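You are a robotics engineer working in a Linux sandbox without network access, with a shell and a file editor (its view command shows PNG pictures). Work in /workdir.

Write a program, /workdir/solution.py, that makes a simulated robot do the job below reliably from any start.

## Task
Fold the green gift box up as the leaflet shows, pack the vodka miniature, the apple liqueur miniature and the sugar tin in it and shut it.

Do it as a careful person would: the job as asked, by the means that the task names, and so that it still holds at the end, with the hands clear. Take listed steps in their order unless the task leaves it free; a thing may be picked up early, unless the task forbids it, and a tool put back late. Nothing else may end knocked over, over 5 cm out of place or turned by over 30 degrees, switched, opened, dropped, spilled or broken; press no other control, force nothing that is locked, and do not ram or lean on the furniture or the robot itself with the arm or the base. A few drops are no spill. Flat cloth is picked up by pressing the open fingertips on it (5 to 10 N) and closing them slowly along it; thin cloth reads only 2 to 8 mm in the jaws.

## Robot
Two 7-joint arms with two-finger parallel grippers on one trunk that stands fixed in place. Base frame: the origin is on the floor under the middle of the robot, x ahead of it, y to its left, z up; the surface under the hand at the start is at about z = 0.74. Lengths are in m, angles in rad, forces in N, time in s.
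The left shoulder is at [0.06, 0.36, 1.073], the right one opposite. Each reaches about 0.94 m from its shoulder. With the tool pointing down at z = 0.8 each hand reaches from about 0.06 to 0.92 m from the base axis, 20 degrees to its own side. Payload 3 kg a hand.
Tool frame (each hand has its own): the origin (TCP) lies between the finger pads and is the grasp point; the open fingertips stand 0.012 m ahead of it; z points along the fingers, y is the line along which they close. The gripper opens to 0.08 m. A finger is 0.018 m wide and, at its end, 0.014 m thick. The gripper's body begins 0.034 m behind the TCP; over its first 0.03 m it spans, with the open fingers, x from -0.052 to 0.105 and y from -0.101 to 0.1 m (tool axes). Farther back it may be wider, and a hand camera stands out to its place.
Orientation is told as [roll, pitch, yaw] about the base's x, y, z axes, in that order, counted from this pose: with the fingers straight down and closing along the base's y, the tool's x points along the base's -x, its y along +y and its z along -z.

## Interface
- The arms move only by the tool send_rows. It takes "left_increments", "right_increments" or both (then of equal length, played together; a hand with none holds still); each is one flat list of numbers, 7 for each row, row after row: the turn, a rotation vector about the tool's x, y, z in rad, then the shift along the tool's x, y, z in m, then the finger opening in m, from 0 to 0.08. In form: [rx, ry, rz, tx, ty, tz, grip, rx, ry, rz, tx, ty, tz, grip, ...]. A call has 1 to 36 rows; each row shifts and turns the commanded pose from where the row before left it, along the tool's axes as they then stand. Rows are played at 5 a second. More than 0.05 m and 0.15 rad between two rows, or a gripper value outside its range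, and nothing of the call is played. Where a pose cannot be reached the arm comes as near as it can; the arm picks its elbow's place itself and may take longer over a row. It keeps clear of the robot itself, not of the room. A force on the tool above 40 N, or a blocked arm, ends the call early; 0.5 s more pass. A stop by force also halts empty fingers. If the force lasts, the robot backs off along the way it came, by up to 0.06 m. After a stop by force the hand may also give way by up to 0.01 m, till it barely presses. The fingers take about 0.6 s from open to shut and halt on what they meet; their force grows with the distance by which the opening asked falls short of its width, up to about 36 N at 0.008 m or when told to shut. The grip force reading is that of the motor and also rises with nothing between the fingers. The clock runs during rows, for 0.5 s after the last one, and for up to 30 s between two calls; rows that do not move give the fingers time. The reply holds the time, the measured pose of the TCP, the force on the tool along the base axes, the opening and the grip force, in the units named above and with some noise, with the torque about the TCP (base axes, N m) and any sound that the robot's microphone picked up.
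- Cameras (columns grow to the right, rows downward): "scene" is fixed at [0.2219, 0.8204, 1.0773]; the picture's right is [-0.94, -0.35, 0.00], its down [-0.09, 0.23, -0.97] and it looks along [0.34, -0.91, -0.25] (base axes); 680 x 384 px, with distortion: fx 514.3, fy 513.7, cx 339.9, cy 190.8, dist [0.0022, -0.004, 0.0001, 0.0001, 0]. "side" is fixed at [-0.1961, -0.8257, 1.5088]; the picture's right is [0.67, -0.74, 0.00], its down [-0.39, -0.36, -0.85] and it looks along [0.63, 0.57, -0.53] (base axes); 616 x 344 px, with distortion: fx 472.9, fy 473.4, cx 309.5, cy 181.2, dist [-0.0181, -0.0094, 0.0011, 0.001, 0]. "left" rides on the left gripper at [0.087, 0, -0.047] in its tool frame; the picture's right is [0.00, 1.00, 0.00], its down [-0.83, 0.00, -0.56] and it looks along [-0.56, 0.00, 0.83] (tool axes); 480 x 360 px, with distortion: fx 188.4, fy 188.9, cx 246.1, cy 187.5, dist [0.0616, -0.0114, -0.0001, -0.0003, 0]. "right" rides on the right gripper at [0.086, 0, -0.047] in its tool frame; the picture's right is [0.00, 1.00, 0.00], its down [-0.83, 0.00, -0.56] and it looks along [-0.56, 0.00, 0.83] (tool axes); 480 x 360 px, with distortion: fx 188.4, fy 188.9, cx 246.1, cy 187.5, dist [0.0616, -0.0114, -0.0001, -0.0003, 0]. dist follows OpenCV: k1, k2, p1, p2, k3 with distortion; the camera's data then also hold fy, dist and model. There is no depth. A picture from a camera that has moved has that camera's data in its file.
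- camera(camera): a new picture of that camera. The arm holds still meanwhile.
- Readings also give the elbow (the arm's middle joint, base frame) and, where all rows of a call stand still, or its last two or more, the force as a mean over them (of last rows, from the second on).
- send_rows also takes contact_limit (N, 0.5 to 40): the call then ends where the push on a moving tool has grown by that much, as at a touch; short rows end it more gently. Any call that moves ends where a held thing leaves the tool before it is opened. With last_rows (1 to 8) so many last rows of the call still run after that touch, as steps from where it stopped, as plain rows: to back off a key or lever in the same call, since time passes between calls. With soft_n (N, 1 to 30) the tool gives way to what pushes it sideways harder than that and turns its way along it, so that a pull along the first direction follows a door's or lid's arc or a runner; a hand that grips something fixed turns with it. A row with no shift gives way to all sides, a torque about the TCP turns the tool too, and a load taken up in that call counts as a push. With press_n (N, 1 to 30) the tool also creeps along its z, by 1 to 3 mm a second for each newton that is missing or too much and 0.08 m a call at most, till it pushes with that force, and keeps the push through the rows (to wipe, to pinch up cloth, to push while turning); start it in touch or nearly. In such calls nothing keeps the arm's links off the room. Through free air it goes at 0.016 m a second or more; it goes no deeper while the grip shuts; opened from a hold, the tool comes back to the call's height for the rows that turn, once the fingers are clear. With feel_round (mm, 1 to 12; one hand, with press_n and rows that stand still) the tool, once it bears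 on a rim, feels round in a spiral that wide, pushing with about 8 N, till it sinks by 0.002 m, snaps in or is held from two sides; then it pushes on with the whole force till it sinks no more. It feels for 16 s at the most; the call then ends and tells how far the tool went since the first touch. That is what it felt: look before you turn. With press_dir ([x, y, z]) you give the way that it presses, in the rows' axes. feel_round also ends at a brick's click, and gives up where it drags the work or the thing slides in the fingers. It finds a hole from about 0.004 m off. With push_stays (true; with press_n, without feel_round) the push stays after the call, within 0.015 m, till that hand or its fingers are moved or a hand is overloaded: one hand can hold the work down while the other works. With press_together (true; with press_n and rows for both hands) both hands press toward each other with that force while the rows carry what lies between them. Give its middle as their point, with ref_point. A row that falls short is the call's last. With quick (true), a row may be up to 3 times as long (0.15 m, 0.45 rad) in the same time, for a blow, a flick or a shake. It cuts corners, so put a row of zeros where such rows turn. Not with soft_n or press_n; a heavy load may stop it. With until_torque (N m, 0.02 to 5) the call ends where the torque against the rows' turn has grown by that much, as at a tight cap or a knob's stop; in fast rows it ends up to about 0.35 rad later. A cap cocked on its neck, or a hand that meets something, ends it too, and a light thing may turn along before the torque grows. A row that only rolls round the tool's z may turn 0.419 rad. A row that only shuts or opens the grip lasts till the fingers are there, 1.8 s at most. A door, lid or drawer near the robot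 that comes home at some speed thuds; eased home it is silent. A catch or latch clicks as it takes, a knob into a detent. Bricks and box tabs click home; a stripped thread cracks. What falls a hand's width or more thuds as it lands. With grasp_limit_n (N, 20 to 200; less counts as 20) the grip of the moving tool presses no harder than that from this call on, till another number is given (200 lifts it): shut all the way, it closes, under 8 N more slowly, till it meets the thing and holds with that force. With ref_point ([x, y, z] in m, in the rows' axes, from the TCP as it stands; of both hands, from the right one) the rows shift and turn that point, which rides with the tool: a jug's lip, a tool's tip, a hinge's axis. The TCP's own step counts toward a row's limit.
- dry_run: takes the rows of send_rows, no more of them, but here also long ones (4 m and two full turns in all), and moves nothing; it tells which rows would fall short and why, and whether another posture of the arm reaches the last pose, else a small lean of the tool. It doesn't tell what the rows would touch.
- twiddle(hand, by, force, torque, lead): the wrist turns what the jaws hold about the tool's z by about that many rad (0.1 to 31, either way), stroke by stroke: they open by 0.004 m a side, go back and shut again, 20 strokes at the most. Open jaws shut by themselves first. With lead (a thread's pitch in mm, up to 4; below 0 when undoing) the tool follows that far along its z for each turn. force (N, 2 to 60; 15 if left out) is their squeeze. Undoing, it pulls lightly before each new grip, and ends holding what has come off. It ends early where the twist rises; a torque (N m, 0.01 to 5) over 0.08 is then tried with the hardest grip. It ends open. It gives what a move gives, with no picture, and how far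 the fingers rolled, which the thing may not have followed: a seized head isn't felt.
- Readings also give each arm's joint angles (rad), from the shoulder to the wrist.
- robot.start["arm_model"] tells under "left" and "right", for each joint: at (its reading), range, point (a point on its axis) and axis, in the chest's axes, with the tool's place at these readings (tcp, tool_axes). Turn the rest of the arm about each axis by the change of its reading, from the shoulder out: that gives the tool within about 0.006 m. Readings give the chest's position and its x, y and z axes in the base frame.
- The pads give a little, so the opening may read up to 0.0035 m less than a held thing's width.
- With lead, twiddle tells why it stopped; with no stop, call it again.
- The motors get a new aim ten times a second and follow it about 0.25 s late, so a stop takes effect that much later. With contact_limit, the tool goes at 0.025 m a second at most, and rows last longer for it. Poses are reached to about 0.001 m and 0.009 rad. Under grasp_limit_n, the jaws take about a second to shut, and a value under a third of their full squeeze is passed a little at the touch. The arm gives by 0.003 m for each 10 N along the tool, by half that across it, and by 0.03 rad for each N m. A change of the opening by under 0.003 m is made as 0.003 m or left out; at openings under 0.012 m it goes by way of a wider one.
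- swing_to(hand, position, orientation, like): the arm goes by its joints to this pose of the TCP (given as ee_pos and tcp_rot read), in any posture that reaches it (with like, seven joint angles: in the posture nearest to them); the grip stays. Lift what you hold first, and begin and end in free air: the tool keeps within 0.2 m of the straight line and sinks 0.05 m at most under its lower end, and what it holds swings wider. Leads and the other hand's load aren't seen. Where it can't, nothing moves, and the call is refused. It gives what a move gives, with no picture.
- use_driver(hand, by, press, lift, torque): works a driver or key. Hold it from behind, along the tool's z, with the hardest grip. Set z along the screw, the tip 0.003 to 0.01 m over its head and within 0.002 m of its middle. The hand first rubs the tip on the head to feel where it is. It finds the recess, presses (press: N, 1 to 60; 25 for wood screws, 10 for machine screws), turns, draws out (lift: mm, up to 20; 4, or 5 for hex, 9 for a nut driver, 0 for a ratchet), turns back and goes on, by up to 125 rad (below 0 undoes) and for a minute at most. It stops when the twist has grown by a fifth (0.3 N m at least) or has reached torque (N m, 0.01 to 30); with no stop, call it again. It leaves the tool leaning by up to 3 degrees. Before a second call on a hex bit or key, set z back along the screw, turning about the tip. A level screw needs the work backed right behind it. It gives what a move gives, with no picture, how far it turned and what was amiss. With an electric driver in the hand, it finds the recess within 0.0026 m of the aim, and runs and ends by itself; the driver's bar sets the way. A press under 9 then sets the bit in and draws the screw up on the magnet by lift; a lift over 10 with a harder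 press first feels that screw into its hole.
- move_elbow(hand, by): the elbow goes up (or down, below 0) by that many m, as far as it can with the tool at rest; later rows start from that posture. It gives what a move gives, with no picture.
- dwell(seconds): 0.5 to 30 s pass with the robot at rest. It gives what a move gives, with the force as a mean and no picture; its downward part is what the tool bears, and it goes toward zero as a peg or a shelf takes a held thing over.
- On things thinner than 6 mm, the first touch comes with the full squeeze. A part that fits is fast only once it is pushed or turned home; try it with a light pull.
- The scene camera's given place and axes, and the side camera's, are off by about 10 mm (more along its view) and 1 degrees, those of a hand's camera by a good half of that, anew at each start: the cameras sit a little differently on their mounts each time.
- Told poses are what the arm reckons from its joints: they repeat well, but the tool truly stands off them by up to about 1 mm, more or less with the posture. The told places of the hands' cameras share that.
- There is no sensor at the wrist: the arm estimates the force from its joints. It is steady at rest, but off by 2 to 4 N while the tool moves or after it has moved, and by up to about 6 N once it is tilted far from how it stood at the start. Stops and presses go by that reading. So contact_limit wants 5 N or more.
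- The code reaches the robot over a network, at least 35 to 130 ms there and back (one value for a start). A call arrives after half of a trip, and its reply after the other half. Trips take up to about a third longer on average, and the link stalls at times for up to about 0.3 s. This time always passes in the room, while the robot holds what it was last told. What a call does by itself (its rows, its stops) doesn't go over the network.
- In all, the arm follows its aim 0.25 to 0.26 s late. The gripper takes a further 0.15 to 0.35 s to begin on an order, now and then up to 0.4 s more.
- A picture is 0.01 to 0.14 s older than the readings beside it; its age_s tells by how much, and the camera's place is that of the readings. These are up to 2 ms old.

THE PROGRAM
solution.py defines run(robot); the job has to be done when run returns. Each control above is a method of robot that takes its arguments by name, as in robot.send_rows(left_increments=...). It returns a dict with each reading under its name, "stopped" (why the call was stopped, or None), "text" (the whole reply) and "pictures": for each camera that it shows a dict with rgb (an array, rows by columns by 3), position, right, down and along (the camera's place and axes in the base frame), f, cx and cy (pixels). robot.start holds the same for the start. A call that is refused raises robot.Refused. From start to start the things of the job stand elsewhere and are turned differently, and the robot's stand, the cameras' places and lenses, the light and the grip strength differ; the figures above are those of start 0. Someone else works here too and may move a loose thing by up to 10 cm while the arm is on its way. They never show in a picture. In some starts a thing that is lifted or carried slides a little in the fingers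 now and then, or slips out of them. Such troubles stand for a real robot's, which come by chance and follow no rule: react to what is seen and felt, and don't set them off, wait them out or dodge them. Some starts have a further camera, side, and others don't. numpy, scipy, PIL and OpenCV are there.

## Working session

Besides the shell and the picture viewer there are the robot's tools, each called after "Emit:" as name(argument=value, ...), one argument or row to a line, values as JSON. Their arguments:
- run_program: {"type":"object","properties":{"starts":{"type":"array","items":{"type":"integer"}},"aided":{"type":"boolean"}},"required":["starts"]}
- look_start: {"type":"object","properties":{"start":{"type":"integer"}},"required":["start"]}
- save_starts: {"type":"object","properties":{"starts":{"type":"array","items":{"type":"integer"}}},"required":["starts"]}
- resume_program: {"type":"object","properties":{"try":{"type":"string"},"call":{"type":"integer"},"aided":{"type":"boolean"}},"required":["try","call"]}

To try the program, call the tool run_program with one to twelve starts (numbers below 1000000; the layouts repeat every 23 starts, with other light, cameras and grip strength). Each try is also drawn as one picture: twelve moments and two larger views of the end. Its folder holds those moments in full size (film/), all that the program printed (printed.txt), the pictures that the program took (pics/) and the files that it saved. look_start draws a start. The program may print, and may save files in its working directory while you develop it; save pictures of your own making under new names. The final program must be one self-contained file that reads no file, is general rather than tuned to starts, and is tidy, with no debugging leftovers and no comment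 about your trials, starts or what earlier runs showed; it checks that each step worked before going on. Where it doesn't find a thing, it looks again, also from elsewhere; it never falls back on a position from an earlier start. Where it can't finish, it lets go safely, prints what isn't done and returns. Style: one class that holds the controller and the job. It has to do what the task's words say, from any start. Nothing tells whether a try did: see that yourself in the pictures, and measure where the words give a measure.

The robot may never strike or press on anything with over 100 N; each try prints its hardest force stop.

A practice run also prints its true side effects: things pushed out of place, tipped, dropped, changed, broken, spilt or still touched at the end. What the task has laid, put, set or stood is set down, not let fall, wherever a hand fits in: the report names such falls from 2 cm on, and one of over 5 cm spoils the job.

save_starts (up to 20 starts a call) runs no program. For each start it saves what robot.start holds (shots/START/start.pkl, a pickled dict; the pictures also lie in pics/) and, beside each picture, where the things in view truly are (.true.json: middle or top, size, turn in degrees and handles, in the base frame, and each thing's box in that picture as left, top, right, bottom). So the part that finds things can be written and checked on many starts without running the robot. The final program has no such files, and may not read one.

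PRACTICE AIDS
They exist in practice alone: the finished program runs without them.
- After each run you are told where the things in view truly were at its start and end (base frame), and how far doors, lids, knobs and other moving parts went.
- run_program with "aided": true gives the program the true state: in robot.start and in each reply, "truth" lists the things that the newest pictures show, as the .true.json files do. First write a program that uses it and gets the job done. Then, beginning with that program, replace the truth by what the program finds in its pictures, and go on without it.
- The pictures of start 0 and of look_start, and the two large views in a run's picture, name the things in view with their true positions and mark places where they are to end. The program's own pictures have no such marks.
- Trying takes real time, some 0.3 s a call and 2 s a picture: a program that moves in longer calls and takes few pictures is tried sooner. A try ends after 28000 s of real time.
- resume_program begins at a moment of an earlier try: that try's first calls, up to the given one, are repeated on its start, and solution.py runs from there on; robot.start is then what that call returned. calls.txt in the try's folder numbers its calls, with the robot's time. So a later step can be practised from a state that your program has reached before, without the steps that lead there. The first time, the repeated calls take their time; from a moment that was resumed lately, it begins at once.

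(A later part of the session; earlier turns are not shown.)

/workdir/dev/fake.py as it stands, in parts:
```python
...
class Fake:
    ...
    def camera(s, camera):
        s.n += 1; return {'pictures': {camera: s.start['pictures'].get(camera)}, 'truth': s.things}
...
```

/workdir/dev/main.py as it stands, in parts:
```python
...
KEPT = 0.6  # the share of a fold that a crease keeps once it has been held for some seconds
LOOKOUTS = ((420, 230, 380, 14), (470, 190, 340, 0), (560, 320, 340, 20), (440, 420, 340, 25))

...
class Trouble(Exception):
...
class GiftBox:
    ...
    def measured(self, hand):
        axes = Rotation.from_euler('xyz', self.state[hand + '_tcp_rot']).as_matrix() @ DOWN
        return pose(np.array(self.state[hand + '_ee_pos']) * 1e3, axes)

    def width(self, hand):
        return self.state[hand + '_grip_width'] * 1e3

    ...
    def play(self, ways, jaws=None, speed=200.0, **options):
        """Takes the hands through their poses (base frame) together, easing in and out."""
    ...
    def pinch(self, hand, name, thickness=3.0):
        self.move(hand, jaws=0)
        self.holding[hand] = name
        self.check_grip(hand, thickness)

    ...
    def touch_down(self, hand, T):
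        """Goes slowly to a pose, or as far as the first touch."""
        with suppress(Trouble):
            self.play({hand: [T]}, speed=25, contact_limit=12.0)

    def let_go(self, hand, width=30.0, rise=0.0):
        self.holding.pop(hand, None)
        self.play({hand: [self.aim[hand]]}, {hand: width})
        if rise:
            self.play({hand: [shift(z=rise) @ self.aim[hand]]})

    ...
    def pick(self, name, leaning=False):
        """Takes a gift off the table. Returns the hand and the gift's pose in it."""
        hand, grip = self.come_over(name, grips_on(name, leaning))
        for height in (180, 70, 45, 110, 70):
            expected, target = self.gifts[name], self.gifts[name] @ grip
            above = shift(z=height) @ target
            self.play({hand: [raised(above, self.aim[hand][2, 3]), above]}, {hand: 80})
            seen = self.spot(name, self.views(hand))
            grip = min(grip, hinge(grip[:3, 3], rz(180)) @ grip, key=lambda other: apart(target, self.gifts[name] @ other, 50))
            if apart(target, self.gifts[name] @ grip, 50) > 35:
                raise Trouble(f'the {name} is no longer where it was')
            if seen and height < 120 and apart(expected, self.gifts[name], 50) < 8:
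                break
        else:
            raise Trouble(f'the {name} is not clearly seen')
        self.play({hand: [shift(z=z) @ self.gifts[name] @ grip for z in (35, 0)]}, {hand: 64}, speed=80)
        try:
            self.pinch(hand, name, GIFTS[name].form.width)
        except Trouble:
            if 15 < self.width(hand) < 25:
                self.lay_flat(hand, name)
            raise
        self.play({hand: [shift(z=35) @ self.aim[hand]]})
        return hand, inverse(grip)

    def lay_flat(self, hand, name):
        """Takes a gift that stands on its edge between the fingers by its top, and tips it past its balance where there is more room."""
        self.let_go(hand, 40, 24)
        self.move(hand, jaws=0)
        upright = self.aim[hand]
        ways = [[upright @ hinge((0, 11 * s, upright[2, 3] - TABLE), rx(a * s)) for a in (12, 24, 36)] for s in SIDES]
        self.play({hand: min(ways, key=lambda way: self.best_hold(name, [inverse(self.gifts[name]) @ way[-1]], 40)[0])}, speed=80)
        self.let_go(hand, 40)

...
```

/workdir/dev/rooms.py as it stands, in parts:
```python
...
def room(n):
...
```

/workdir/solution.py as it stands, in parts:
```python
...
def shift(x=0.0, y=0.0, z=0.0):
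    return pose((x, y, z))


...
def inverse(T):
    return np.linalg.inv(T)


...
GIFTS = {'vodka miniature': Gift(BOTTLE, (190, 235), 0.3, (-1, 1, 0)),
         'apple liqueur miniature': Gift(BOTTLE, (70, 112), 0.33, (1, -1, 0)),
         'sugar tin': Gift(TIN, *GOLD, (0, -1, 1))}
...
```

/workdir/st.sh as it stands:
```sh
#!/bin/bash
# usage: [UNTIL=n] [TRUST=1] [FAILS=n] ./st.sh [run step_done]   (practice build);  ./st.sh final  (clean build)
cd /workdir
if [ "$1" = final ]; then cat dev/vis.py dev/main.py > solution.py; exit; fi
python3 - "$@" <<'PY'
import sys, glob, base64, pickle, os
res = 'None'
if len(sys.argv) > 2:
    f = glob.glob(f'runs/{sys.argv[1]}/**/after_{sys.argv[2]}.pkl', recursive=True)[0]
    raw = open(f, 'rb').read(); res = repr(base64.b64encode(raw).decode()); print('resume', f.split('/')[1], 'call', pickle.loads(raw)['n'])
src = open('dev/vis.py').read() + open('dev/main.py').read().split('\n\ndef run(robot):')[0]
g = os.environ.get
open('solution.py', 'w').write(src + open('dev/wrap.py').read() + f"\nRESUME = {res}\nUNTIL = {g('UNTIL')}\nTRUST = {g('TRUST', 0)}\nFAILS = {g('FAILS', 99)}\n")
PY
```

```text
truly, parts that move: green gift box right inner wall turns from 90 (shut) to 0 (open) degrees: 0 at the start, 0 to 111.4 on the way, 89.8 at the end; green gift box left inner wall turns from 90 (shut) to 0 (open) degrees: 0 at the start, 0 to 110.7 on the way, 90.5 at the end; green gift box left wall top turns from 90 (shut) to 0 (open) degrees: 0 at the start, 0 to 99.2 on the way, 88.8 at the end; green gift box right wall top turns from 90 (shut) to 0 (open) degrees: 0 at the start, 0 to 99 on the way, 89.6 at the end; green gift box left outer wall turns from 90 (shut) to 0 (open) degrees: 0 at the start, 0 to 90.4 on the way, 89.6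 at the end; green gift box left front ear turns from 90 (shut) to 0 (open) degrees: -0 at the start, -28.4 to 143.6 on the way, 89.5 at the end; green gift box right outer wall turns from 90 (shut) to 0 (open) degrees: 0 at the start, 0 to 90.4 on the way, 89.6 at the end; green gift box right back ear turns from 90 (shut) to 0 (open) degrees: 0 at the start, 0 to 146.9 on the way, 89.5 at the end
Could not pack the vodka miniature: stopped in row 1 (right hand): the force on the tool passed its limit at 49 N (the readings are from after the stop); the commanded pose is now the measured one
Could not pack the vodka miniature: the vodka miniature is not between the fingers
The box is folded, packed and shut.

start 520: the program ran to its end; ended at 1013 s after 511 calls; force stops 0; side effects: none; picture: runs/110_start520/film.png
truly, at the start (base frame, m): green gift box middle [0.471, -0.009, 0.741], turned -106.0 degrees; vodka miniature middle [0.424, -0.32, 0.75], turned -60.0 degrees; green gift box inside top [0.475, -0.01, 0.743], turned -106.0 degrees; apple liqueur miniature middle [0.605, -0.276, 0.75], turned 131.0 degrees; sugar tin middle [0.47, 0.304, 0.749], turned -93.0 degrees; green gift box left wall top middle [0.52, 0.154, 0.741], turned to 0.0 degrees (shut 90.0, open 0.0); green gift box left outer wall middle [0.51, 0.121, 0.741], turned to 0.0 degrees (shut 90.0, open 0.0); green gift box left inner wall middle [0.529, 0.187, 0.741], turned to 0.0 degrees (shut 90.0, open 0.0); green gift box left back ear middle [0.596, 0.088, 0.741], turned to 0.0 degrees (shut 90.0, open 0.0); green gift box left front ear middle [0.42, 0.14, 0.741], turned to -0.0 degrees (shut 90.0, open 0.0); green gift box left lid wing middle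 [0.682, 0.05, 0.741], turned to 0.0 degrees (shut 90.0, open 0.0); green gift box back wall middle [0.561, -0.035, 0.741], turned to -0.0 degrees (shut 90.0, open 0.0); green gift box right inner wall middle [0.414, -0.204, 0.741], turned to 0.0 degrees (shut 90.0, open 0.0); green gift box front wall middle [0.383, 0.018, 0.741], turned to 0.0 degrees (shut 90.0, open 0.0); green gift box right wall top middle [0.423, -0.171, 0.741], turned to 0.0 degrees (shut 90.0, open 0.0); green gift box lid middle [0.648, -0.061, 0.741], turned to -0.0 degrees (shut 90.0, open 0.0)
truly, at the end (base frame, m): green gift box middle [0.487, 0.006, 0.741], turned -85.0 degrees; vodka miniature middle [0.484, 0.056, 0.753], turned -83.0 degrees; green gift box inside top [0.491, 0.006, 0.743], turned -85.0 degrees; apple liqueur miniature middle [0.491, -0.041, 0.753], turned 92.0 degrees; sugar tin middle [0.486, 0.004, 0.752], turned -88.0 degrees; green gift box left wall top middle [0.479, 0.106, 0.805], turned to 88.3 degrees (shut 90.0, open 0.0); green gift box left outer wall middle [0.478, 0.109, 0.773], turned to 89.6 degrees (shut 90.0, open 0.0); green gift box left lid wing middle [0.48, 0.098, 0.779], turned to 90.0 degrees (shut 90.0, open 0.0); green gift box left inner wall middle [0.479, 0.102, 0.774], turned to 91.0 degrees (shut 90.0, open 0.0); green gift box left front ear middle [0.444, 0.103, 0.772], turned to 89.5 degrees (shut 90.0, open 0.0); green gift box left back ear middle [0.512, 0.109, 0.771], turned to 89.6 degrees (shut 90.0, open 0.0); green gift box lid middle [0.487, 0.006, 0.802], turned to 91.1 degrees (shut 90.0, open 0.0); green gift box right wall top middle [0.495, -0.094, 0.805], turned to 88.9 degrees (shut 90.0, open 0.0); green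 gift box tuck flap middle [0.428, 0.001, 0.772], turned to 88.5 degrees (shut 90.0, open 0.0); green gift box front wall middle [0.425, 0.001, 0.773], turned to 89.2 degrees (shut 90.0, open 0.0); green gift box back wall middle [0.548, 0.011, 0.773], turned to 91.1 degrees (shut 90.0, open 0.0)
truly, parts that move: green gift box left wall top turns from 90 (shut) to 0 (open) degrees: 0 at the start, 0 to 99.2 on the way, 88.3 at the end; green gift box left outer wall turns from 90 (shut) to 0 (open) degrees: 0 at the start, 0 to 90.4 on the way, 89.6 at the end; green gift box left inner wall turns from 90 (shut) to 0 (open) degrees: 0 at the start, 0 to 119.8 on the way, 91 at the end; green gift box left back ear turns from 90 (shut) to 0 (open) degrees: 0 at the start, 0 to 147.1 on the way, 89.6 at the end; green gift box left front ear turns from 90 (shut) to 0 (open) degrees: -0 at the start, -30.6 to 144 on the way, 89.5 at the end; green gift box left lid wing turns from 90 (shut) to 0 (open) degrees: 0 at the start, 0 to 152.3 on the way, 90 at the end; green gift box back wall turns from 90 (shut) to 0 (open) degrees: -0 at the start, -0 to 91.6 on the way, 91.1 at the end; green gift box right inner wall turns from 90 (shut) to 0 (open) degrees: 0 at the start, 0 to 118.5 on the way, 90.5 at the end
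Could not pack the apple liqueur miniature: stopped in row 5 (right hand): the held thing left the tool; the commanded pose is now the measured one
Could not pack the apple liqueur miniature: stopped in row 6 (right hand): the held thing left the tool; the commanded pose is now the measured one
The box is folded, packed and shut.
```

```bash
cd /workdir; ls runs/110_start519 runs/110_start519/film; n=$(grep -n -i "stop" runs/110_start519/calls.txt | head); echo "$n" | cut -c1-250; sed -n 318,375p runs/110_start519/calls.txt | cut -c1-200; cat dev/pc.py
```

```text
runs/110_start519:
calls.txt
film
film.png
pics
printed.txt
solution.py

runs/110_start519/film:
00_0s.png
01_42s.png
02_82s.png
03_117s.png
04_167s.png
05_243s.png
06_345s.png
07_483s.png
08_666s.png
09_778s.png
10_911s.png
11_1055s.png

318 672.8 s send_rows
319 673.0 s camera
320 675.9 s send_rows
321 676.1 s camera
322 678.8 s send_rows
323 680.6 s send_rows
324 682.4 s send_rows
325 687.7 s send_rows
326 687.8 s camera
327 688.0 s camera
328 688.3 s camera
329 692.0 s send_rows
330 694.0 s send_rows
331 695.6 s send_rows
332 698.3 s send_rows
333 700.5 s send_rows
334 700.7 s camera
335 703.8 s send_rows
336 706.6 s swing_to
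337 709.2 s swing_to
338 709.3 s camera
339 709.5 s camera
340 710.1 s camera
341 710.2 s camera
342 713.0 s swing_to
343 715.1 s swing_to
344 717.9 s send_rows
345 718.1 s camera
346 721.1 s send_rows
347 721.2 s camera
348 724.0 s send_rows
349 725.9 s send_rows
350 727.7 s send_rows
351 731.5 s send_rows
352 731.7 s camera
353 731.9 s camera
354 732.3 s camera
355 735.8 s send_rows
356 737.8 s send_rows
357 739.1 s send_rows
358 741.8 s send_rows
359 744.0 s send_rows
360 744.2 s camera
361 747.3 s send_rows
362 749.6 s swing_to
363 752.2 s swing_to
364 752.3 s camera
365 752.5 s camera
366 752.8 s camera
367 753.0 s camera
368 756.6 s swing_to
369 758.4 s swing_to
370 761.2 s send_rows
371 761.4 s camera
372 764.2 s send_rows
373 764.3 s camera
374 766.9 s send_rows
375 768.8 s send_rows
"""python3 dev/pc.py RUN call call ... : the pictures of these calls"""
import cv2,glob,sys,numpy as np
d=glob.glob('/workdir/runs/'+sys.argv[1])[0]
ns=[int(l.split()[0]) for l in open(d+'/calls.txt') if 'camera' in l]
fs=[f for f in sorted(glob.glob(d+'/pics/*.png'),key=lambda f:int(f.split('/')[-1].split('_')[0])) if '/000_' not in f]
m=dict(zip(ns[::-1],fs[::-1])); ims=[]
for n in map(int,sys.argv[2:]):
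    im=cv2.resize(cv2.imread(m[n]),(320,240)); cv2.putText(im,f'{n} '+m[n].split('_')[-1],(3,14),0,0.5,(0,0,255),1); ims.append(im)
while len(ims)%4 and len(ims)>4: ims.append(ims[0]*0)
cv2.imwrite('/workdir/v/m.png',np.vstack([np.hstack(ims[i:i+4]) for i in range(0,len(ims),4)]))
```

View /workdir/runs/110_start519/film.png

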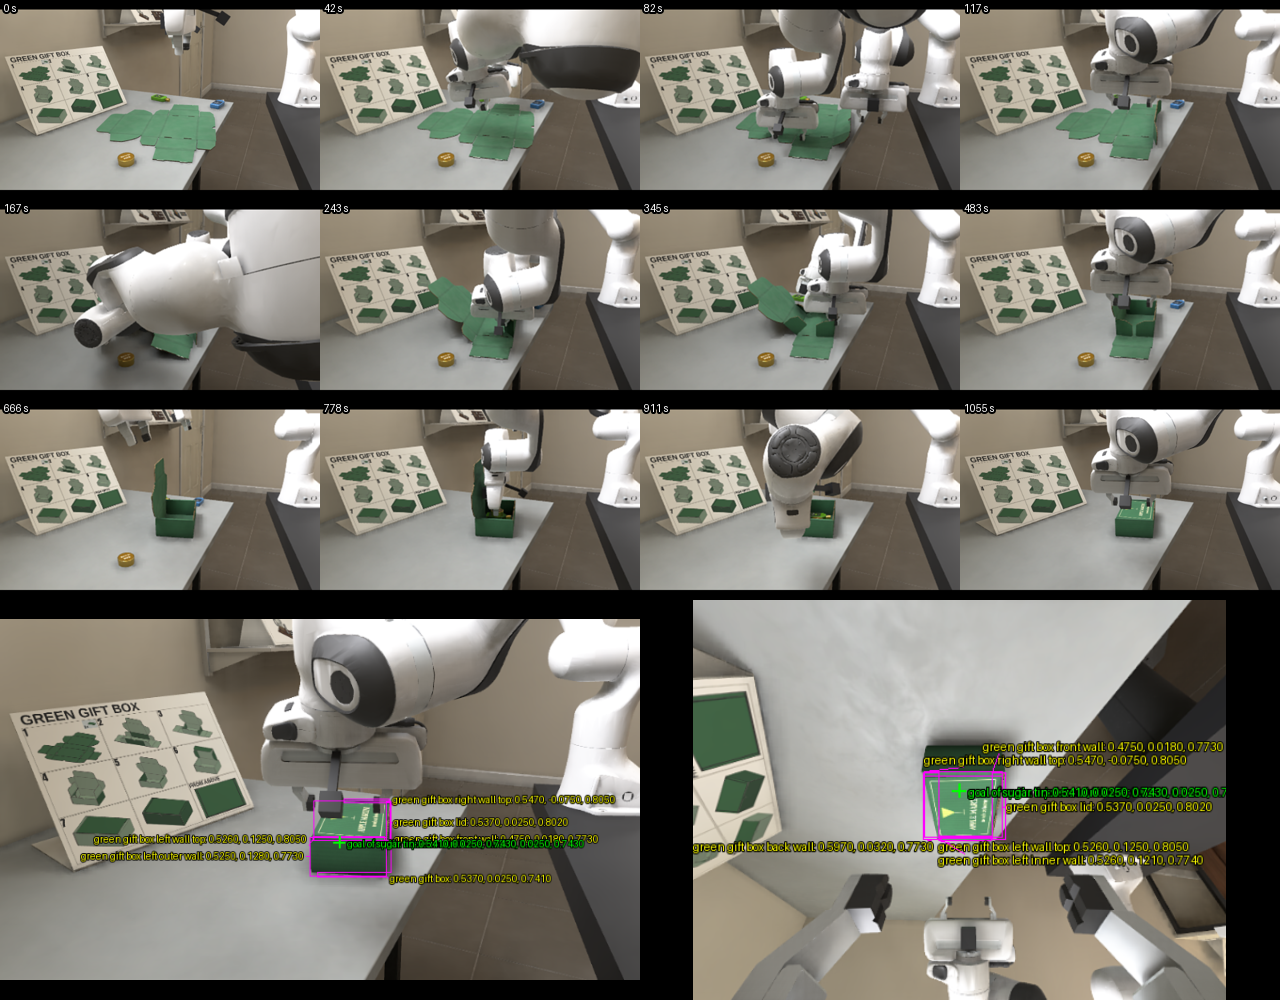

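```bash
cd /workdir; sed -n 262,322p runs/110_start519/calls.txt | awk '{printf "%s:%s:%s  ", $1,$2,substr($4,1,5)} END {print ""}'
```

```text
262:578.8:swing  263:580.2:send_  264:580.4:camer  265:580.5:camer  266:581.2:camer  267:581.3:camer  268:584.2:swing  269:586.3:swing  270:589.1:send_  271:589.3:camer  272:592.2:send_  273:592.4:camer  274:595.1:send_  275:596.3:send_  276:597.3:send_  277:599.2:send_  278:600.6:send_  279:604.9:send_  280:606.1:send_  281:608.9:send_  282:611.7:send_  283:614.6:swing  284:617.3:swing  285:618.6:send_  286:618.7:camer  287:618.9:camer  288:619.6:camer  289:619.7:camer  290:622.6:swing  291:625.9:swing  292:628.8:send_  293:628.9:camer  294:632.2:send_  295:632.4:camer  296:635.1:send_  297:635.2:camer  298:637.9:send_  299:638.1:camer  300:641.4:send_  301:642.8:send_  302:644.1:send_  303:645.9:send_  304:647.3:send_  305:651.6:send_  306:652.8:send_  307:655.7:send_  308:658.6:send_  309:661.0:swing  310:663.1:swing  311:664.4:send_  312:664.6:camer  313:664.9:camer  314:665.4:camer  315:665.5:camer  316:667.9:swing  317:670.0:swing  318:672.8:send_  319:673.0:camer  320:675.9:send_  321:676.1:camer  322:678.8:send_  
```

```bash
cd /workdir; python3 dev/pc.py 110_start519 265 271 273 287 293 295 297 299 313 319 321 328
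```

```text
(no output)
```

View /workdir/v/m.png

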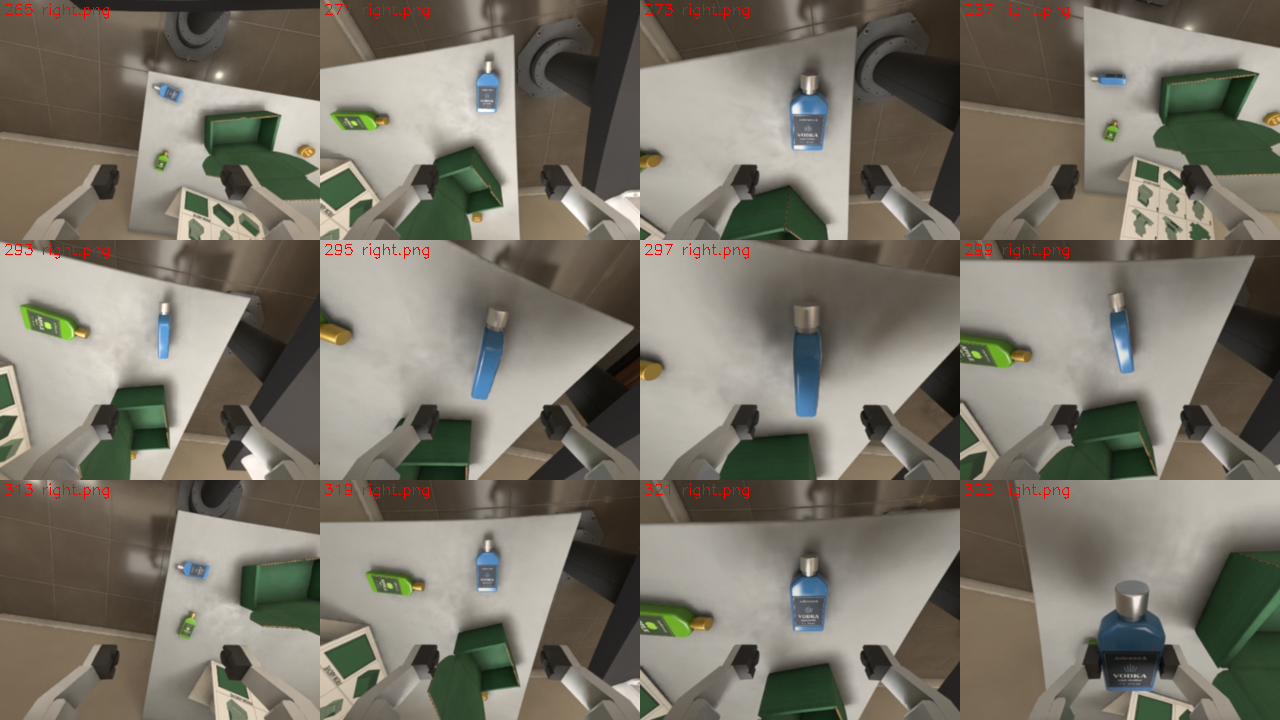

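```bash
cd /workdir; cat > dev/peek.py <<'E'
def run(robot):
    s = robot.start
    print(s.get('stopped'), [round(v, 4) for v in s['right_ee_pos']], s['right_tcp_rot'], s['right_grip_width'], s['right_gripper_force'], s['right_ft_force'], s['right_torque'])
    print(s['text'][:300])
    r = robot.camera(camera='right')
    t = r['truth']
    for x in (t if isinstance(t, list) else [t]):
        if 'vodka' in str(x)[:200]: print(str(x)[:400])
    robot.camera(camera='scene')
E
cp dev/peek.py solution.py
```

```text
(no output)
```

Emit:
resume_program(
  try="110_start519",
  call=275,
  aided=true,
)

```text
start 519: the program ran to its end; ended at 597 s after 2 calls; force stops 1, the hardest at 49 N; side effects: none; picture: runs/111_start519/film.png
truly, at the start (base frame, m): green gift box middle [0.52, 0.038, 0.741], turned -85.0 degrees; vodka miniature middle [0.398, -0.221, 0.75], turned 159.0 degrees; green gift box inside top [0.524, 0.039, 0.743], turned -85.0 degrees; apple liqueur miniature middle [0.674, -0.24, 0.75], turned 70.0 degrees; sugar tin middle [0.62, 0.308, 0.749], turned 48.0 degrees; green gift box right inner wall middle [0.539, -0.165, 0.741], turned to 0.0 degrees (shut 90.0, open 0.0); green gift box left inner wall middle [0.501, 0.241, 0.741], turned to 0.0 degrees (shut 90.0, open 0.0); green gift box left wall top middle [0.504, 0.207, 0.741], turned to 0.0 degrees (shut 90.0, open 0.0); green gift box right wall top middle [0.536, -0.131, 0.741], turned to 0.0 degrees (shut 90.0, open 0.0); green gift box left outer wall middle [0.508, 0.173, 0.741], turned to 0.0 degrees (shut 90.0, open 0.0); green gift box left front ear middle [0.417, 0.157, 0.741], turned to -0.0 degrees (shut 90.0, open 0.0); green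 gift box right outer wall middle [0.533, -0.096, 0.741], turned to 0.0 degrees (shut 90.0, open 0.0); green gift box right back ear middle [0.623, -0.08, 0.741], turned to 0.0 degrees (shut 90.0, open 0.0); green gift box left back ear middle [0.6, 0.174, 0.741], turned to 0.0 degrees (shut 90.0, open 0.0); green gift box right front ear middle [0.44, -0.097, 0.741], turned to -0.0 degrees (shut 90.0, open 0.0); green gift box right lid wing middle [0.715, -0.06, 0.741], turned to 0.0 degrees (shut 90.0, open 0.0)
truly, at the end (base frame, m): green gift box middle [0.534, 0.026, 0.741], turned -85.0 degrees; vodka miniature middle [0.455, -0.231, 0.761], turned 78.0 degrees; green gift box inside top [0.538, 0.026, 0.743], turned -85.0 degrees; apple liqueur miniature middle [0.674, -0.24, 0.75], turned 70.0 degrees; sugar tin middle [0.62, 0.308, 0.749], turned 48.0 degrees; green gift box right front ear middle [0.51, -0.077, 0.772], turned to 89.5 degrees (shut 90.0, open 0.0); green gift box right outer wall middle [0.544, -0.078, 0.773], turned to 89.6 degrees (shut 90.0, open 0.0); green gift box right inner wall middle [0.543, -0.07, 0.774], turned to 89.7 degrees (shut 90.0, open 0.0); green gift box right wall top middle [0.544, -0.074, 0.805], turned to 89.6 degrees (shut 90.0, open 0.0); green gift box right back ear middle [0.578, -0.071, 0.772], turned to 89.5 degrees (shut 90.0, open 0.0); green gift box front wall middle [0.473, 0.02, 0.773], turned to 90.1 degrees (shut 90.0, open 0.0); green gift box right lid wing middle [0.608, -0.083, 0.865], turned to 0.0 degrees (shut 90.0, open 0.0); green gift box back wall middle [0.596, 0.031, 0.773], turned to 89.4 degrees (shut 90.0, open 0.0); green gift box lid middle [0.597, 0.032, 0.864], turned to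 -0.3 degrees (shut 90.0, open 0.0); green gift box left front ear middle [0.491, 0.122, 0.772], turned to 89.5 degrees (shut 90.0, open 0.0); green gift box left inner wall middle [0.525, 0.121, 0.774], turned to 90.5 degrees (shut 90.0, open 0.0)
truly, parts that move: green gift box right inner wall turns from 90 (shut) to 0 (open) degrees: 0 at the start, 0 to 111.4 on the way, 89.7 at the end; green gift box left inner wall turns from 90 (shut) to 0 (open) degrees: 0 at the start, 0 to 110.7 on the way, 90.5 at the end; green gift box left wall top turns from 90 (shut) to 0 (open) degrees: 0 at the start, 0 to 99.2 on the way, 88.8 at the end; green gift box right wall top turns from 90 (shut) to 0 (open) degrees: 0 at the start, 0 to 99 on the way, 89.6 at the end; green gift box left outer wall turns from 90 (shut) to 0 (open) degrees: 0 at the start, 0 to 90.4 on the way, 89.6 at the end; green gift box left front ear turns from 90 (shut) to 0 (open) degrees: -0 at the start, -28.4 to 143.6 on the way, 89.5 at the end; green gift box right outer wall turns from 90 (shut) to 0 (open) degrees: 0 at the start, 0 to 90.4 on the way, 89.6 at the end; green gift box right back ear turns from 90 (shut) to 0 (open) degrees: 0 at the start, 0 to 146.9 on the way, 89.5 at the end
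stopped in row 1 (right hand): the force on the tool passed its limit at 49 N (the readings are from after the stop); the commanded pose is now the measured one [0.4048, -0.2175, 0.7694] [-0.054, 0.002, 1.202] 0.0246 1.5 [-1.7, -0.9, -1.3] [0.06, -0.14, -0.05]
clock: 596.3
left_ee_pos: [0.5004, 0.4445, 1.07]
left_tcp_rot: [-0.001, 0.004, -1.045]
left_ft_force: [2.5, -0.2, 0.2]
left_mean force: [2.24, -0.62, 0.76]
left_torque: [-0.04, 0.4, -0.07]
left_grip_width: 0.0797
left_gripper_force: 0.0
left_joint angles: [-1.794, 1.189, 1.984, 2.299, -1.014, 1.606,
{'name': 'vodka miniature', 'centre': [0.453, -0.231, 0.762], 'size': [0.042, 0.096, 0.02], 'yaw': 167.0, 'tilt': 86, 'foot_top_z': [0.74, 0.783]}
```

```bash
cd /workdir; cp dev/solution_v12.py solution.py; ls runs | tail -3; ls runs/111_start519/pics
```

```text
110_start520
111_start519
fake39977
320_right.json
320_right.png
321_scene.json
321_scene.png
```

```bash
cd /workdir; cat > dev/peek.py <<'E'
def show(robot, s):
    print(s.get('stopped'), [round(v, 4) for v in s['right_ee_pos']], s['right_tcp_rot'], s['right_grip_width'], s['right_gripper_force'], s['right_ft_force'], s['right_torque'])
    r = robot.camera(camera='right')
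    t = r['truth']
    for x in (t if isinstance(t, list) else [t]):
        if 'vodka' in str(x)[:200]: print(str(x)[:400])

def run(robot):
    show(robot, robot.start)
E
cp dev/peek.py solution.py
```

```text
(no output)
```

Emit:
resume_program(
  try="110_start519",
  call=274,
  aided=true,
)

```text
start 519: the program ran to its end; ended at 595 s after 1 calls; force stops 0; side effects: mini vodka is still touched; picture: runs/112_start519/film.png
truly, at the start (base frame, m): green gift box middle [0.52, 0.038, 0.741], turned -85.0 degrees; vodka miniature middle [0.398, -0.221, 0.75], turned 159.0 degrees; green gift box inside top [0.524, 0.039, 0.743], turned -85.0 degrees; apple liqueur miniature middle [0.674, -0.24, 0.75], turned 70.0 degrees; sugar tin middle [0.62, 0.308, 0.749], turned 48.0 degrees; green gift box right inner wall middle [0.539, -0.165, 0.741], turned to 0.0 degrees (shut 90.0, open 0.0); green gift box left inner wall middle [0.501, 0.241, 0.741], turned to 0.0 degrees (shut 90.0, open 0.0); green gift box left wall top middle [0.504, 0.207, 0.741], turned to 0.0 degrees (shut 90.0, open 0.0); green gift box right wall top middle [0.536, -0.131, 0.741], turned to 0.0 degrees (shut 90.0, open 0.0); green gift box left outer wall middle [0.508, 0.173, 0.741], turned to 0.0 degrees (shut 90.0, open 0.0); green gift box left front ear middle [0.417, 0.157, 0.741], turned to -0.0 degrees (shut 90.0, open 0.0); green gift box right outer wall middle [0.533, -0.096, 0.741], turned to 0.0 degrees (shut 90.0, open 0.0); green gift box right back ear middle [0.623, -0.08, 0.741], turned to 0.0 degrees (shut 90.0, open 0.0); green gift box left back ear middle [0.6, 0.174, 0.741], turned to 0.0 degrees (shut 90.0, open 0.0);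 green gift box right front ear middle [0.44, -0.097, 0.741], turned to -0.0 degrees (shut 90.0, open 0.0); green gift box right lid wing middle [0.715, -0.06, 0.741], turned to 0.0 degrees (shut 90.0, open 0.0)
truly, at the end (base frame, m): green gift box middle [0.534, 0.026, 0.741], turned -85.0 degrees; vodka miniature middle [0.46, -0.234, 0.75], turned 161.0 degrees; green gift box inside top [0.538, 0.026, 0.743], turned -85.0 degrees; apple liqueur miniature middle [0.674, -0.24, 0.75], turned 70.0 degrees; sugar tin middle [0.62, 0.308, 0.749], turned 48.0 degrees; green gift box right front ear middle [0.51, -0.077, 0.772], turned to 89.5 degrees (shut 90.0, open 0.0); green gift box right outer wall middle [0.544, -0.078, 0.773], turned to 89.6 degrees (shut 90.0, open 0.0); green gift box right inner wall middle [0.543, -0.07, 0.774], turned to 89.7 degrees (shut 90.0, open 0.0); green gift box right wall top middle [0.544, -0.074, 0.805], turned to 89.6 degrees (shut 90.0, open 0.0); green gift box right back ear middle [0.578, -0.071, 0.772], turned to 89.5 degrees (shut 90.0, open 0.0); green gift box front wall middle [0.473, 0.02, 0.773], turned to 90.1 degrees (shut 90.0, open 0.0); green gift box right lid wing middle [0.608, -0.083, 0.865], turned to 0.0 degrees (shut 90.0, open 0.0); green gift box back wall middle [0.596, 0.031, 0.773], turned to 89.4 degrees (shut 90.0, open 0.0); green gift box lid middle [0.597, 0.032, 0.864], turned to -0.3 degrees (shut 90.0, open 0.0); green gift box left front ear middle [0.491, 0.122, 0.772], turned to 89.5 degrees (shut 90.0, open 0.0); green gift box left inner wall middle [0.525, 0.121, 0.774], turned to 90.5 degrees (shut 90.0, open 0.0)
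truly, parts that move: green gift box right inner wall turns from 90 (shut) to 0 (open) degrees: 0 at the start, 0 to 111.4 on the way, 89.7 at the end; green gift box left inner wall turns from 90 (shut) to 0 (open) degrees: 0 at the start, 0 to 110.7 on the way, 90.5 at the end; green gift box left wall top turns from 90 (shut) to 0 (open) degrees: 0 at the start, 0 to 99.2 on the way, 88.8 at the end; green gift box right wall top turns from 90 (shut) to 0 (open) degrees: 0 at the start, 0 to 99 on the way, 89.6 at the end; green gift box left outer wall turns from 90 (shut) to 0 (open) degrees: 0 at the start, 0 to 90.4 on the way, 89.6 at the end; green gift box left front ear turns from 90 (shut) to 0 (open) degrees: -0 at the start, -28.4 to 143.6 on the way, 89.5 at the end; green gift box right outer wall turns from 90 (shut) to 0 (open) degrees: 0 at the start, 0 to 90.4 on the way, 89.6 at the end; green gift box right back ear turns from 90 (shut) to 0 (open) degrees: 0 at the start, 0 to 146.9 on the way, 89.5 at the end
None [0.4004, -0.2153, 0.7697] [-0.049, -0.002, 1.206] 0.0637 0.0 [-6.4, -6.1, 36.3] [-0.4, -1.54, -0.05]
{'name': 'vodka miniature', 'centre': [0.46, -0.234, 0.75], 'size': [0.042, 0.096, 0.02], 'yaw': 161.0, 'tilt': 0, 'foot_top_z': [0.74, 0.76]}
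```

```bash
cd /workdir; cp dev/solution_v12.py solution.py; python3 -c "
import cv2,glob,numpy as np
a=cv2.imread(glob.glob('runs/112_start519/pics/*right.png')[0]); b=cv2.imread(glob.glob('runs/111_start519/pics/*right.png')[0])
cv2.imwrite('v/m.png',np.hstack([a,b]))"
```

```text
(no output)
```

View /workdir/v/m.png

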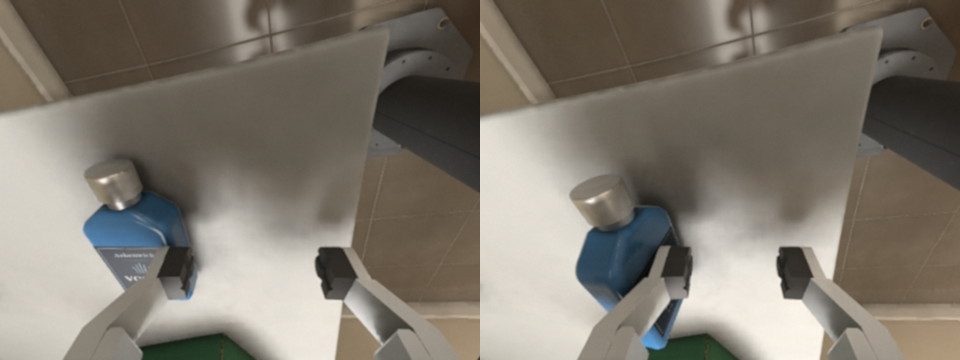

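```bash
cd /workdir; python3 - <<'PY'
s = open('dev/main.py').read()
old = s[s.index("        self.play({hand: [shift(z=z) @ self.gifts[name] @ grip for z in (35, 0)]}"):s.index("        upright = self.aim[hand]\n")]
new = '''        self.grasp(hand, name, self.gifts[name] @ grip)
        self.play({hand: [shift(z=35) @ self.aim[hand]]})
        return hand, inverse(grip)

    def grasp(self, hand, name, down):
        """Feels its way down on both sides of a gift and shuts the jaws on it."""
        self.play({hand: [shift(z=z) @ down for z in (35, 18)]}, {hand: 64}, speed=80)
        self.touch_down(hand, down)
        if self.measured(hand)[2, 3] > down[2, 3] + 4:
            raise Trouble(f'the fingers do not get down beside the {name}')
        try:
            self.pinch(hand, name, GIFTS[name].form.width)
        except Trouble:
            if abs(self.width(hand) - GIFT_THICKNESS) < 3:
                self.lay_flat(hand, name)
            raise

    def lay_flat(self, hand, name):
        """Takes a gift that stands on its edge between the fingers by its top, and tips it past its balance where there is more room."""
        self.let_go(hand, 40, 24)
        self.pinch(hand, name, GIFT_THICKNESS)
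'''
s = s.replace(old, new)
s = s.replace("LOOKOUTS = (", "GIFT_THICKNESS = 19.5\nLOOKOUTS = (", 1)
open('dev/main.py', 'w').write(s)
PY
diff dev/main_v12.py dev/main.py; cp dev/main.py dev/main_v13.py; ./st.sh final; cp solution.py dev/solution_v13.py; python3 -c "import solution; print('ok')"; md5sum solution.py
```

```text
70a71
> GIFT_THICKNESS = 19.5
664c665,674
<         self.play({hand: [shift(z=z) @ self.gifts[name] @ grip for z in (35, 0)]}, {hand: 64}, speed=80)
---
>         self.grasp(hand, name, self.gifts[name] @ grip)
>         self.play({hand: [shift(z=35) @ self.aim[hand]]})
>         return hand, inverse(grip)
> 
>     def grasp(self, hand, name, down):
>         """Feels its way down on both sides of a gift and shuts the jaws on it."""
>         self.play({hand: [shift(z=z) @ down for z in (35, 18)]}, {hand: 64}, speed=80)
>         self.touch_down(hand, down)
>         if self.measured(hand)[2, 3] > down[2, 3] + 4:
>             raise Trouble(f'the fingers do not get down beside the {name}')
668c678
<             if 15 < self.width(hand) < 25:
---
>             if abs(self.width(hand) - GIFT_THICKNESS) < 3:
671,672d680
<         self.play({hand: [shift(z=35) @ self.aim[hand]]})
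<         return hand, inverse(grip)
677c685
<         self.move(hand, jaws=0)
---
>         self.pinch(hand, name, GIFT_THICKNESS)
ok
003edbec742cd4ad8ffc96678dba25bc  solution.py
```

Emit:
run_program(
  starts=[519,521,522,523,524,525,526,527,528,529,530,531],
)

```text
start 519: the program ran to its end; ended at 979 s after 458 calls; force stops 0; side effects: none; picture: runs/113_start519/film.png
truly, at the start (base frame, m): green gift box middle [0.52, 0.038, 0.741], turned -85.0 degrees; vodka miniature middle [0.398, -0.221, 0.75], turned 159.0 degrees; green gift box inside top [0.524, 0.039, 0.743], turned -85.0 degrees; apple liqueur miniature middle [0.674, -0.24, 0.75], turned 70.0 degrees; sugar tin middle [0.62, 0.308, 0.749], turned 48.0 degrees; green gift box right inner wall middle [0.539, -0.165, 0.741], turned to 0.0 degrees (shut 90.0, open 0.0); green gift box left inner wall middle [0.501, 0.241, 0.741], turned to 0.0 degrees (shut 90.0, open 0.0); green gift box left wall top middle [0.504, 0.207, 0.741], turned to 0.0 degrees (shut 90.0, open 0.0); green gift box right wall top middle [0.536, -0.131, 0.741], turned to 0.0 degrees (shut 90.0, open 0.0); green gift box left outer wall middle [0.508, 0.173, 0.741], turned to 0.0 degrees (shut 90.0, open 0.0); green gift box left front ear middle [0.417, 0.157, 0.741], turned to -0.0 degrees (shut 90.0, open 0.0); green gift box right outer wall middle [0.533, -0.096, 0.741], turned to 0.0 degrees (shut 90.0, open 0.0); green gift box right back ear middle [0.623, -0.08, 0.741], turned to 0.0 degrees (shut 90.0, open 0.0); green gift box left back ear middle [0.6, 0.174, 0.741], turned to 0.0 degrees (shut 90.0, open 0.0); green gift box right front ear middle [0.44, -0.097, 0.741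], turned to -0.0 degrees (shut 90.0, open 0.0); green gift box right lid wing middle [0.715, -0.06, 0.741], turned to 0.0 degrees (shut 90.0, open 0.0)
truly, at the end (base frame, m): green gift box middle [0.541, 0.025, 0.741], turned -82.0 degrees; vodka miniature middle [0.533, 0.074, 0.753], turned 99.0 degrees; green gift box inside top [0.545, 0.025, 0.743], turned -82.0 degrees; apple liqueur miniature middle [0.548, -0.023, 0.753], turned 98.0 degrees; sugar tin middle [0.541, 0.024, 0.752], turned 56.0 degrees; green gift box left wall top middle [0.528, 0.124, 0.805], turned to 89.5 degrees (shut 90.0, open 0.0); green gift box left outer wall middle [0.527, 0.128, 0.773], turned to 89.6 degrees (shut 90.0, open 0.0); green gift box left lid wing middle [0.529, 0.116, 0.779], turned to 89.9 degrees (shut 90.0, open 0.0); green gift box left front ear middle [0.494, 0.12, 0.772], turned to 89.5 degrees (shut 90.0, open 0.0); green gift box left inner wall middle [0.528, 0.12, 0.774], turned to 89.9 degrees (shut 90.0, open 0.0); green gift box left back ear middle [0.561, 0.129, 0.771], turned to 89.6 degrees (shut 90.0, open 0.0); green gift box lid middle [0.541, 0.025, 0.802], turned to 91.1 degrees (shut 90.0, open 0.0); green gift box right wall top middle [0.554, -0.074, 0.805], turned to 89.5 degrees (shut 90.0, open 0.0); green gift box tuck flap middle [0.483, 0.017, 0.772], turned to 88.5 degrees (shut 90.0, open 0.0); green gift box front wall middle [0.48, 0.017, 0.773], turned to 89.2 degrees (shut 90.0, open 0.0); green gift box back wall middle [0.601, 0.033, 0.773], turned to 91.1 degrees (shut 90.0, open 0.0)
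truly, parts that move: green gift box right inner wall turns from 90 (shut) to 0 (open) degrees: 0 at the start, 0 to 111.2 on the way, 89.8 at the end; green gift box left inner wall turns from 90 (shut) to 0 (open) degrees: 0 at the start, 0 to 111.1 on the way, 89.9 at the end; green gift box left wall top turns from 90 (shut) to 0 (open) degrees: 0 at the start, 0 to 99.3 on the way, 89.5 at the end; green gift box right wall top turns from 90 (shut) to 0 (open) degrees: 0 at the start, 0 to 99.3 on the way, 89.5 at the end; green gift box left outer wall turns from 90 (shut) to 0 (open) degrees: 0 at the start, 0 to 90.4 on the way, 89.6 at the end; green gift box left front ear turns from 90 (shut) to 0 (open) degrees: -0 at the start, -27.8 to 143.9 on the way, 89.5 at the end; green gift box right outer wall turns from 90 (shut) to 0 (open) degrees: 0 at the start, 0 to 90.4 on the way, 89.6 at the end; green gift box right back ear turns from 90 (shut) to 0 (open) degrees: 0 at the start, 0 to 146.3 on the way, 89.5 at the end
The box is folded, packed and shut.

start 521: the program ran to its end; ended at 946 s after 458 calls; force stops 0; side effects: none; picture: runs/113_start521/film.png
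truly, at the start (base frame, m): green gift box middle [0.491, 0.072, 0.741], turned -87.0 degrees; vodka miniature middle [0.456, -0.221, 0.75], turned -141.0 degrees; green gift box inside top [0.495, 0.072, 0.743], turned -87.0 degrees; apple liqueur miniature middle [0.648, -0.145, 0.75], turned 180.0 degrees; sugar tin middle [0.75, 0.375, 0.749], turned 60.0 degrees; green gift box left wall top middle [0.481, 0.241, 0.741], turned to 0.0 degrees (shut 90.0, open 0.0); green gift box left inner wall middle [0.478, 0.275, 0.741], turned to 0.0 degrees (shut 90.0, open 0.0); green gift box left outer wall middle [0.483, 0.206, 0.741], turned to 0.0 degrees (shut 90.0, open 0.0); green gift box left back ear middle [0.575, 0.204, 0.741], turned to 0.0 degrees (shut 90.0, open 0.0); green gift box right inner wall middle [0.503, -0.132, 0.741], turned to 0.0 degrees (shut 90.0, open 0.0); green gift box right wall top middle [0.501, -0.098, 0.741], turned to 0.0 degrees (shut 90.0, open 0.0); green gift box left front ear middle [0.392, 0.193, 0.741], turned to -0.0 degrees (shut 90.0, open 0.0); green gift box left lid wing middle [0.669, 0.198, 0.741], turned to 0.0 degrees (shut 90.0, open 0.0); green gift box right outer wall middle [0.499, -0.063, 0.741], turned to 0.0 degrees (shut 90.0, open 0.0); green gift box right back ear middle [0.59, -0.05, 0.741], turned to 0.0 degrees (shut 90.0, open 0.0); green gift box back wall middle [0.584, 0.077, 0.741], turned to -0.0 degrees (shut 90.0, open 0.0)
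truly, at the end (base frame, m): green gift box middle [0.482, 0.104, 0.741], turned -90.0 degrees; vodka miniature middle [0.485, 0.155, 0.753], turned -88.0 degrees; green gift box inside top [0.486, 0.104, 0.743], turned -90.0 degrees; apple liqueur miniature middle [0.484, 0.056, 0.753], turned 88.0 degrees; sugar tin middle [0.483, 0.103, 0.752], turned 60.0 degrees; green gift box left wall top middle [0.482, 0.204, 0.805], turned to 89.4 degrees (shut 90.0, open 0.0); green gift box left outer wall middle [0.482, 0.207, 0.773], turned to 89.6 degrees (shut 90.0, open 0.0); green gift box left lid wing middle [0.482, 0.196, 0.779], turned to 89.3 degrees (shut 90.0, open 0.0); green gift box left front ear middle [0.448, 0.204, 0.772], turned to 89.5 degrees (shut 90.0, open 0.0); green gift box left inner wall middle [0.482, 0.2, 0.774], turned to 89.9 degrees (shut 90.0, open 0.0); green gift box left back ear middle [0.515, 0.204, 0.771], turned to 89.6 degrees (shut 90.0, open 0.0); green gift box lid middle [0.483, 0.104, 0.802], turned to 91.0 degrees (shut 90.0, open 0.0); green gift box right wall top middle [0.483, 0.003, 0.805], turned to 89.0 degrees (shut 90.0, open 0.0); green gift box tuck flap middle [0.423, 0.104, 0.772], turned to 88.6 degrees (shut 90.0, open 0.0); green gift box front wall middle [0.42, 0.104, 0.773], turned to 89.2 degrees (shut 90.0, open 0.0); green gift box back wall middle [0.543, 0.104, 0.773], turned to 91.2 degrees (shut 90.0, open 0.0)
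truly, parts that move: green gift box left wall top turns from 90 (shut) to 0 (open) degrees: 0 at the start, 0 to 98.8 on the way, 89.4 at the end; green gift box left inner wall turns from 90 (shut) to 0 (open) degrees: 0 at the start, 0 to 111.8 on the way, 89.9 at the end; green gift box left outer wall turns from 90 (shut) to 0 (open) degrees: 0 at the start, 0 to 90.4 on the way, 89.6 at the end; green gift box left back ear turns from 90 (shut) to 0 (open) degrees: 0 at the start, 0 to 147.8 on the way, 89.6 at the end; green gift box right inner wall turns from 90 (shut) to 0 (open) degrees: 0 at the start, 0 to 111.7 on the way, 90.3 at the end; green gift box right wall top turns from 90 (shut) to 0 (open) degrees: 0 at the start, 0 to 98.9 on the way, 89 at the end; green gift box left front ear turns from 90 (shut) to 0 (open) degrees: -0 at the start, -27.8 to 145 on the way, 89.5 at the end; green gift box left lid wing turns from 90 (shut) to 0 (open) degrees: 0 at the start, 0 to 151.2 on the way, 89.3 at the end
The box is folded, packed and shut.

start 522: the program ran to its end; ended at 948 s after 458 calls; force stops 0; side effects: none; picture: runs/113_start522/film.png
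truly, at the start (base frame, m): green gift box middle [0.479, 0.112, 0.741], turned -75.0 degrees; vodka miniature middle [0.741, -0.074, 0.75], turned -29.0 degrees; green gift box inside top [0.482, 0.113, 0.743], turned -75.0 degrees; apple liqueur miniature middle [0.506, -0.212, 0.75], turned -107.0 degrees; sugar tin middle [0.622, 0.403, 0.749], turned 28.0 degrees; green gift box right inner wall middle [0.531, -0.085, 0.741], turned to 0.0 degrees (shut 90.0, open 0.0); green gift box right wall top middle [0.522, -0.052, 0.741], turned to 0.0 degrees (shut 90.0, open 0.0); green gift box right outer wall middle [0.513, -0.018, 0.741], turned to 0.0 degrees (shut 90.0, open 0.0); green gift box right front ear middle [0.422, -0.035, 0.741], turned to -0.0 degrees (shut 90.0, open 0.0); green gift box right back ear middle [0.6, 0.012, 0.741], turned to 0.0 degrees (shut 90.0, open 0.0); green gift box left back ear middle [0.535, 0.259, 0.741], turned to 0.0 degrees (shut 90.0, open 0.0); green gift box left lid wing middle [0.628, 0.271, 0.741], turned to 0.0 degrees (shut 90.0, open 0.0); green gift box left wall top middle [0.435, 0.276, 0.741], turned to 0.0 degrees (shut 90.0, open 0.0); green gift box left inner wall middle [0.426, 0.309, 0.741], turned to 0.0 degrees (shut 90.0, open 0.0); green gift box left outer wall middle [0.444, 0.243, 0.741], turned to 0.0 degrees (shut 90.0, open 0.0); green gift box front wall middle [0.389, 0.088, 0.741], turned to 0.0 degrees (shut 90.0, open 0.0)
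truly, at the end (base frame, m): green gift box middle [0.476, 0.098, 0.741], turned -88.0 degrees; vodka miniature middle [0.473, 0.146, 0.753], turned -88.0 degrees; green gift box inside top [0.48, 0.098, 0.743], turned -88.0 degrees; apple liqueur miniature middle [0.479, 0.049, 0.753], turned -86.0 degrees; sugar tin middle [0.476, 0.096, 0.752], turned 30.0 degrees; green gift box left wall top middle [0.473, 0.198, 0.805], turned to 89.7 degrees (shut 90.0, open 0.0); green gift box left outer wall middle [0.473, 0.201, 0.773], turned to 89.6 degrees (shut 90.0, open 0.0); green gift box left lid wing middle [0.473, 0.189, 0.779], turned to 90.4 degrees (shut 90.0, open 0.0); green gift box left front ear middle [0.438, 0.196, 0.772], turned to 89.5 degrees (shut 90.0, open 0.0); green gift box left inner wall middle [0.473, 0.194, 0.774], turned to 89.6 degrees (shut 90.0, open 0.0); green gift box left back ear middle [0.506, 0.199, 0.771], turned to 89.6 degrees (shut 90.0, open 0.0); green gift box lid middle [0.477, 0.098, 0.802], turned to 91.1 degrees (shut 90.0, open 0.0); green gift box right wall top middle [0.48, -0.003, 0.805], turned to 89.2 degrees (shut 90.0, open 0.0); green gift box tuck flap middle [0.417, 0.096, 0.772], turned to 88.5 degrees (shut 90.0, open 0.0); green gift box front wall middle [0.414, 0.095, 0.773], turned to 89.3 degrees (shut 90.0, open 0.0); green gift box back wall middle [0.537, 0.1, 0.773], turned to 91.1 degrees (shut 90.0, open 0.0)
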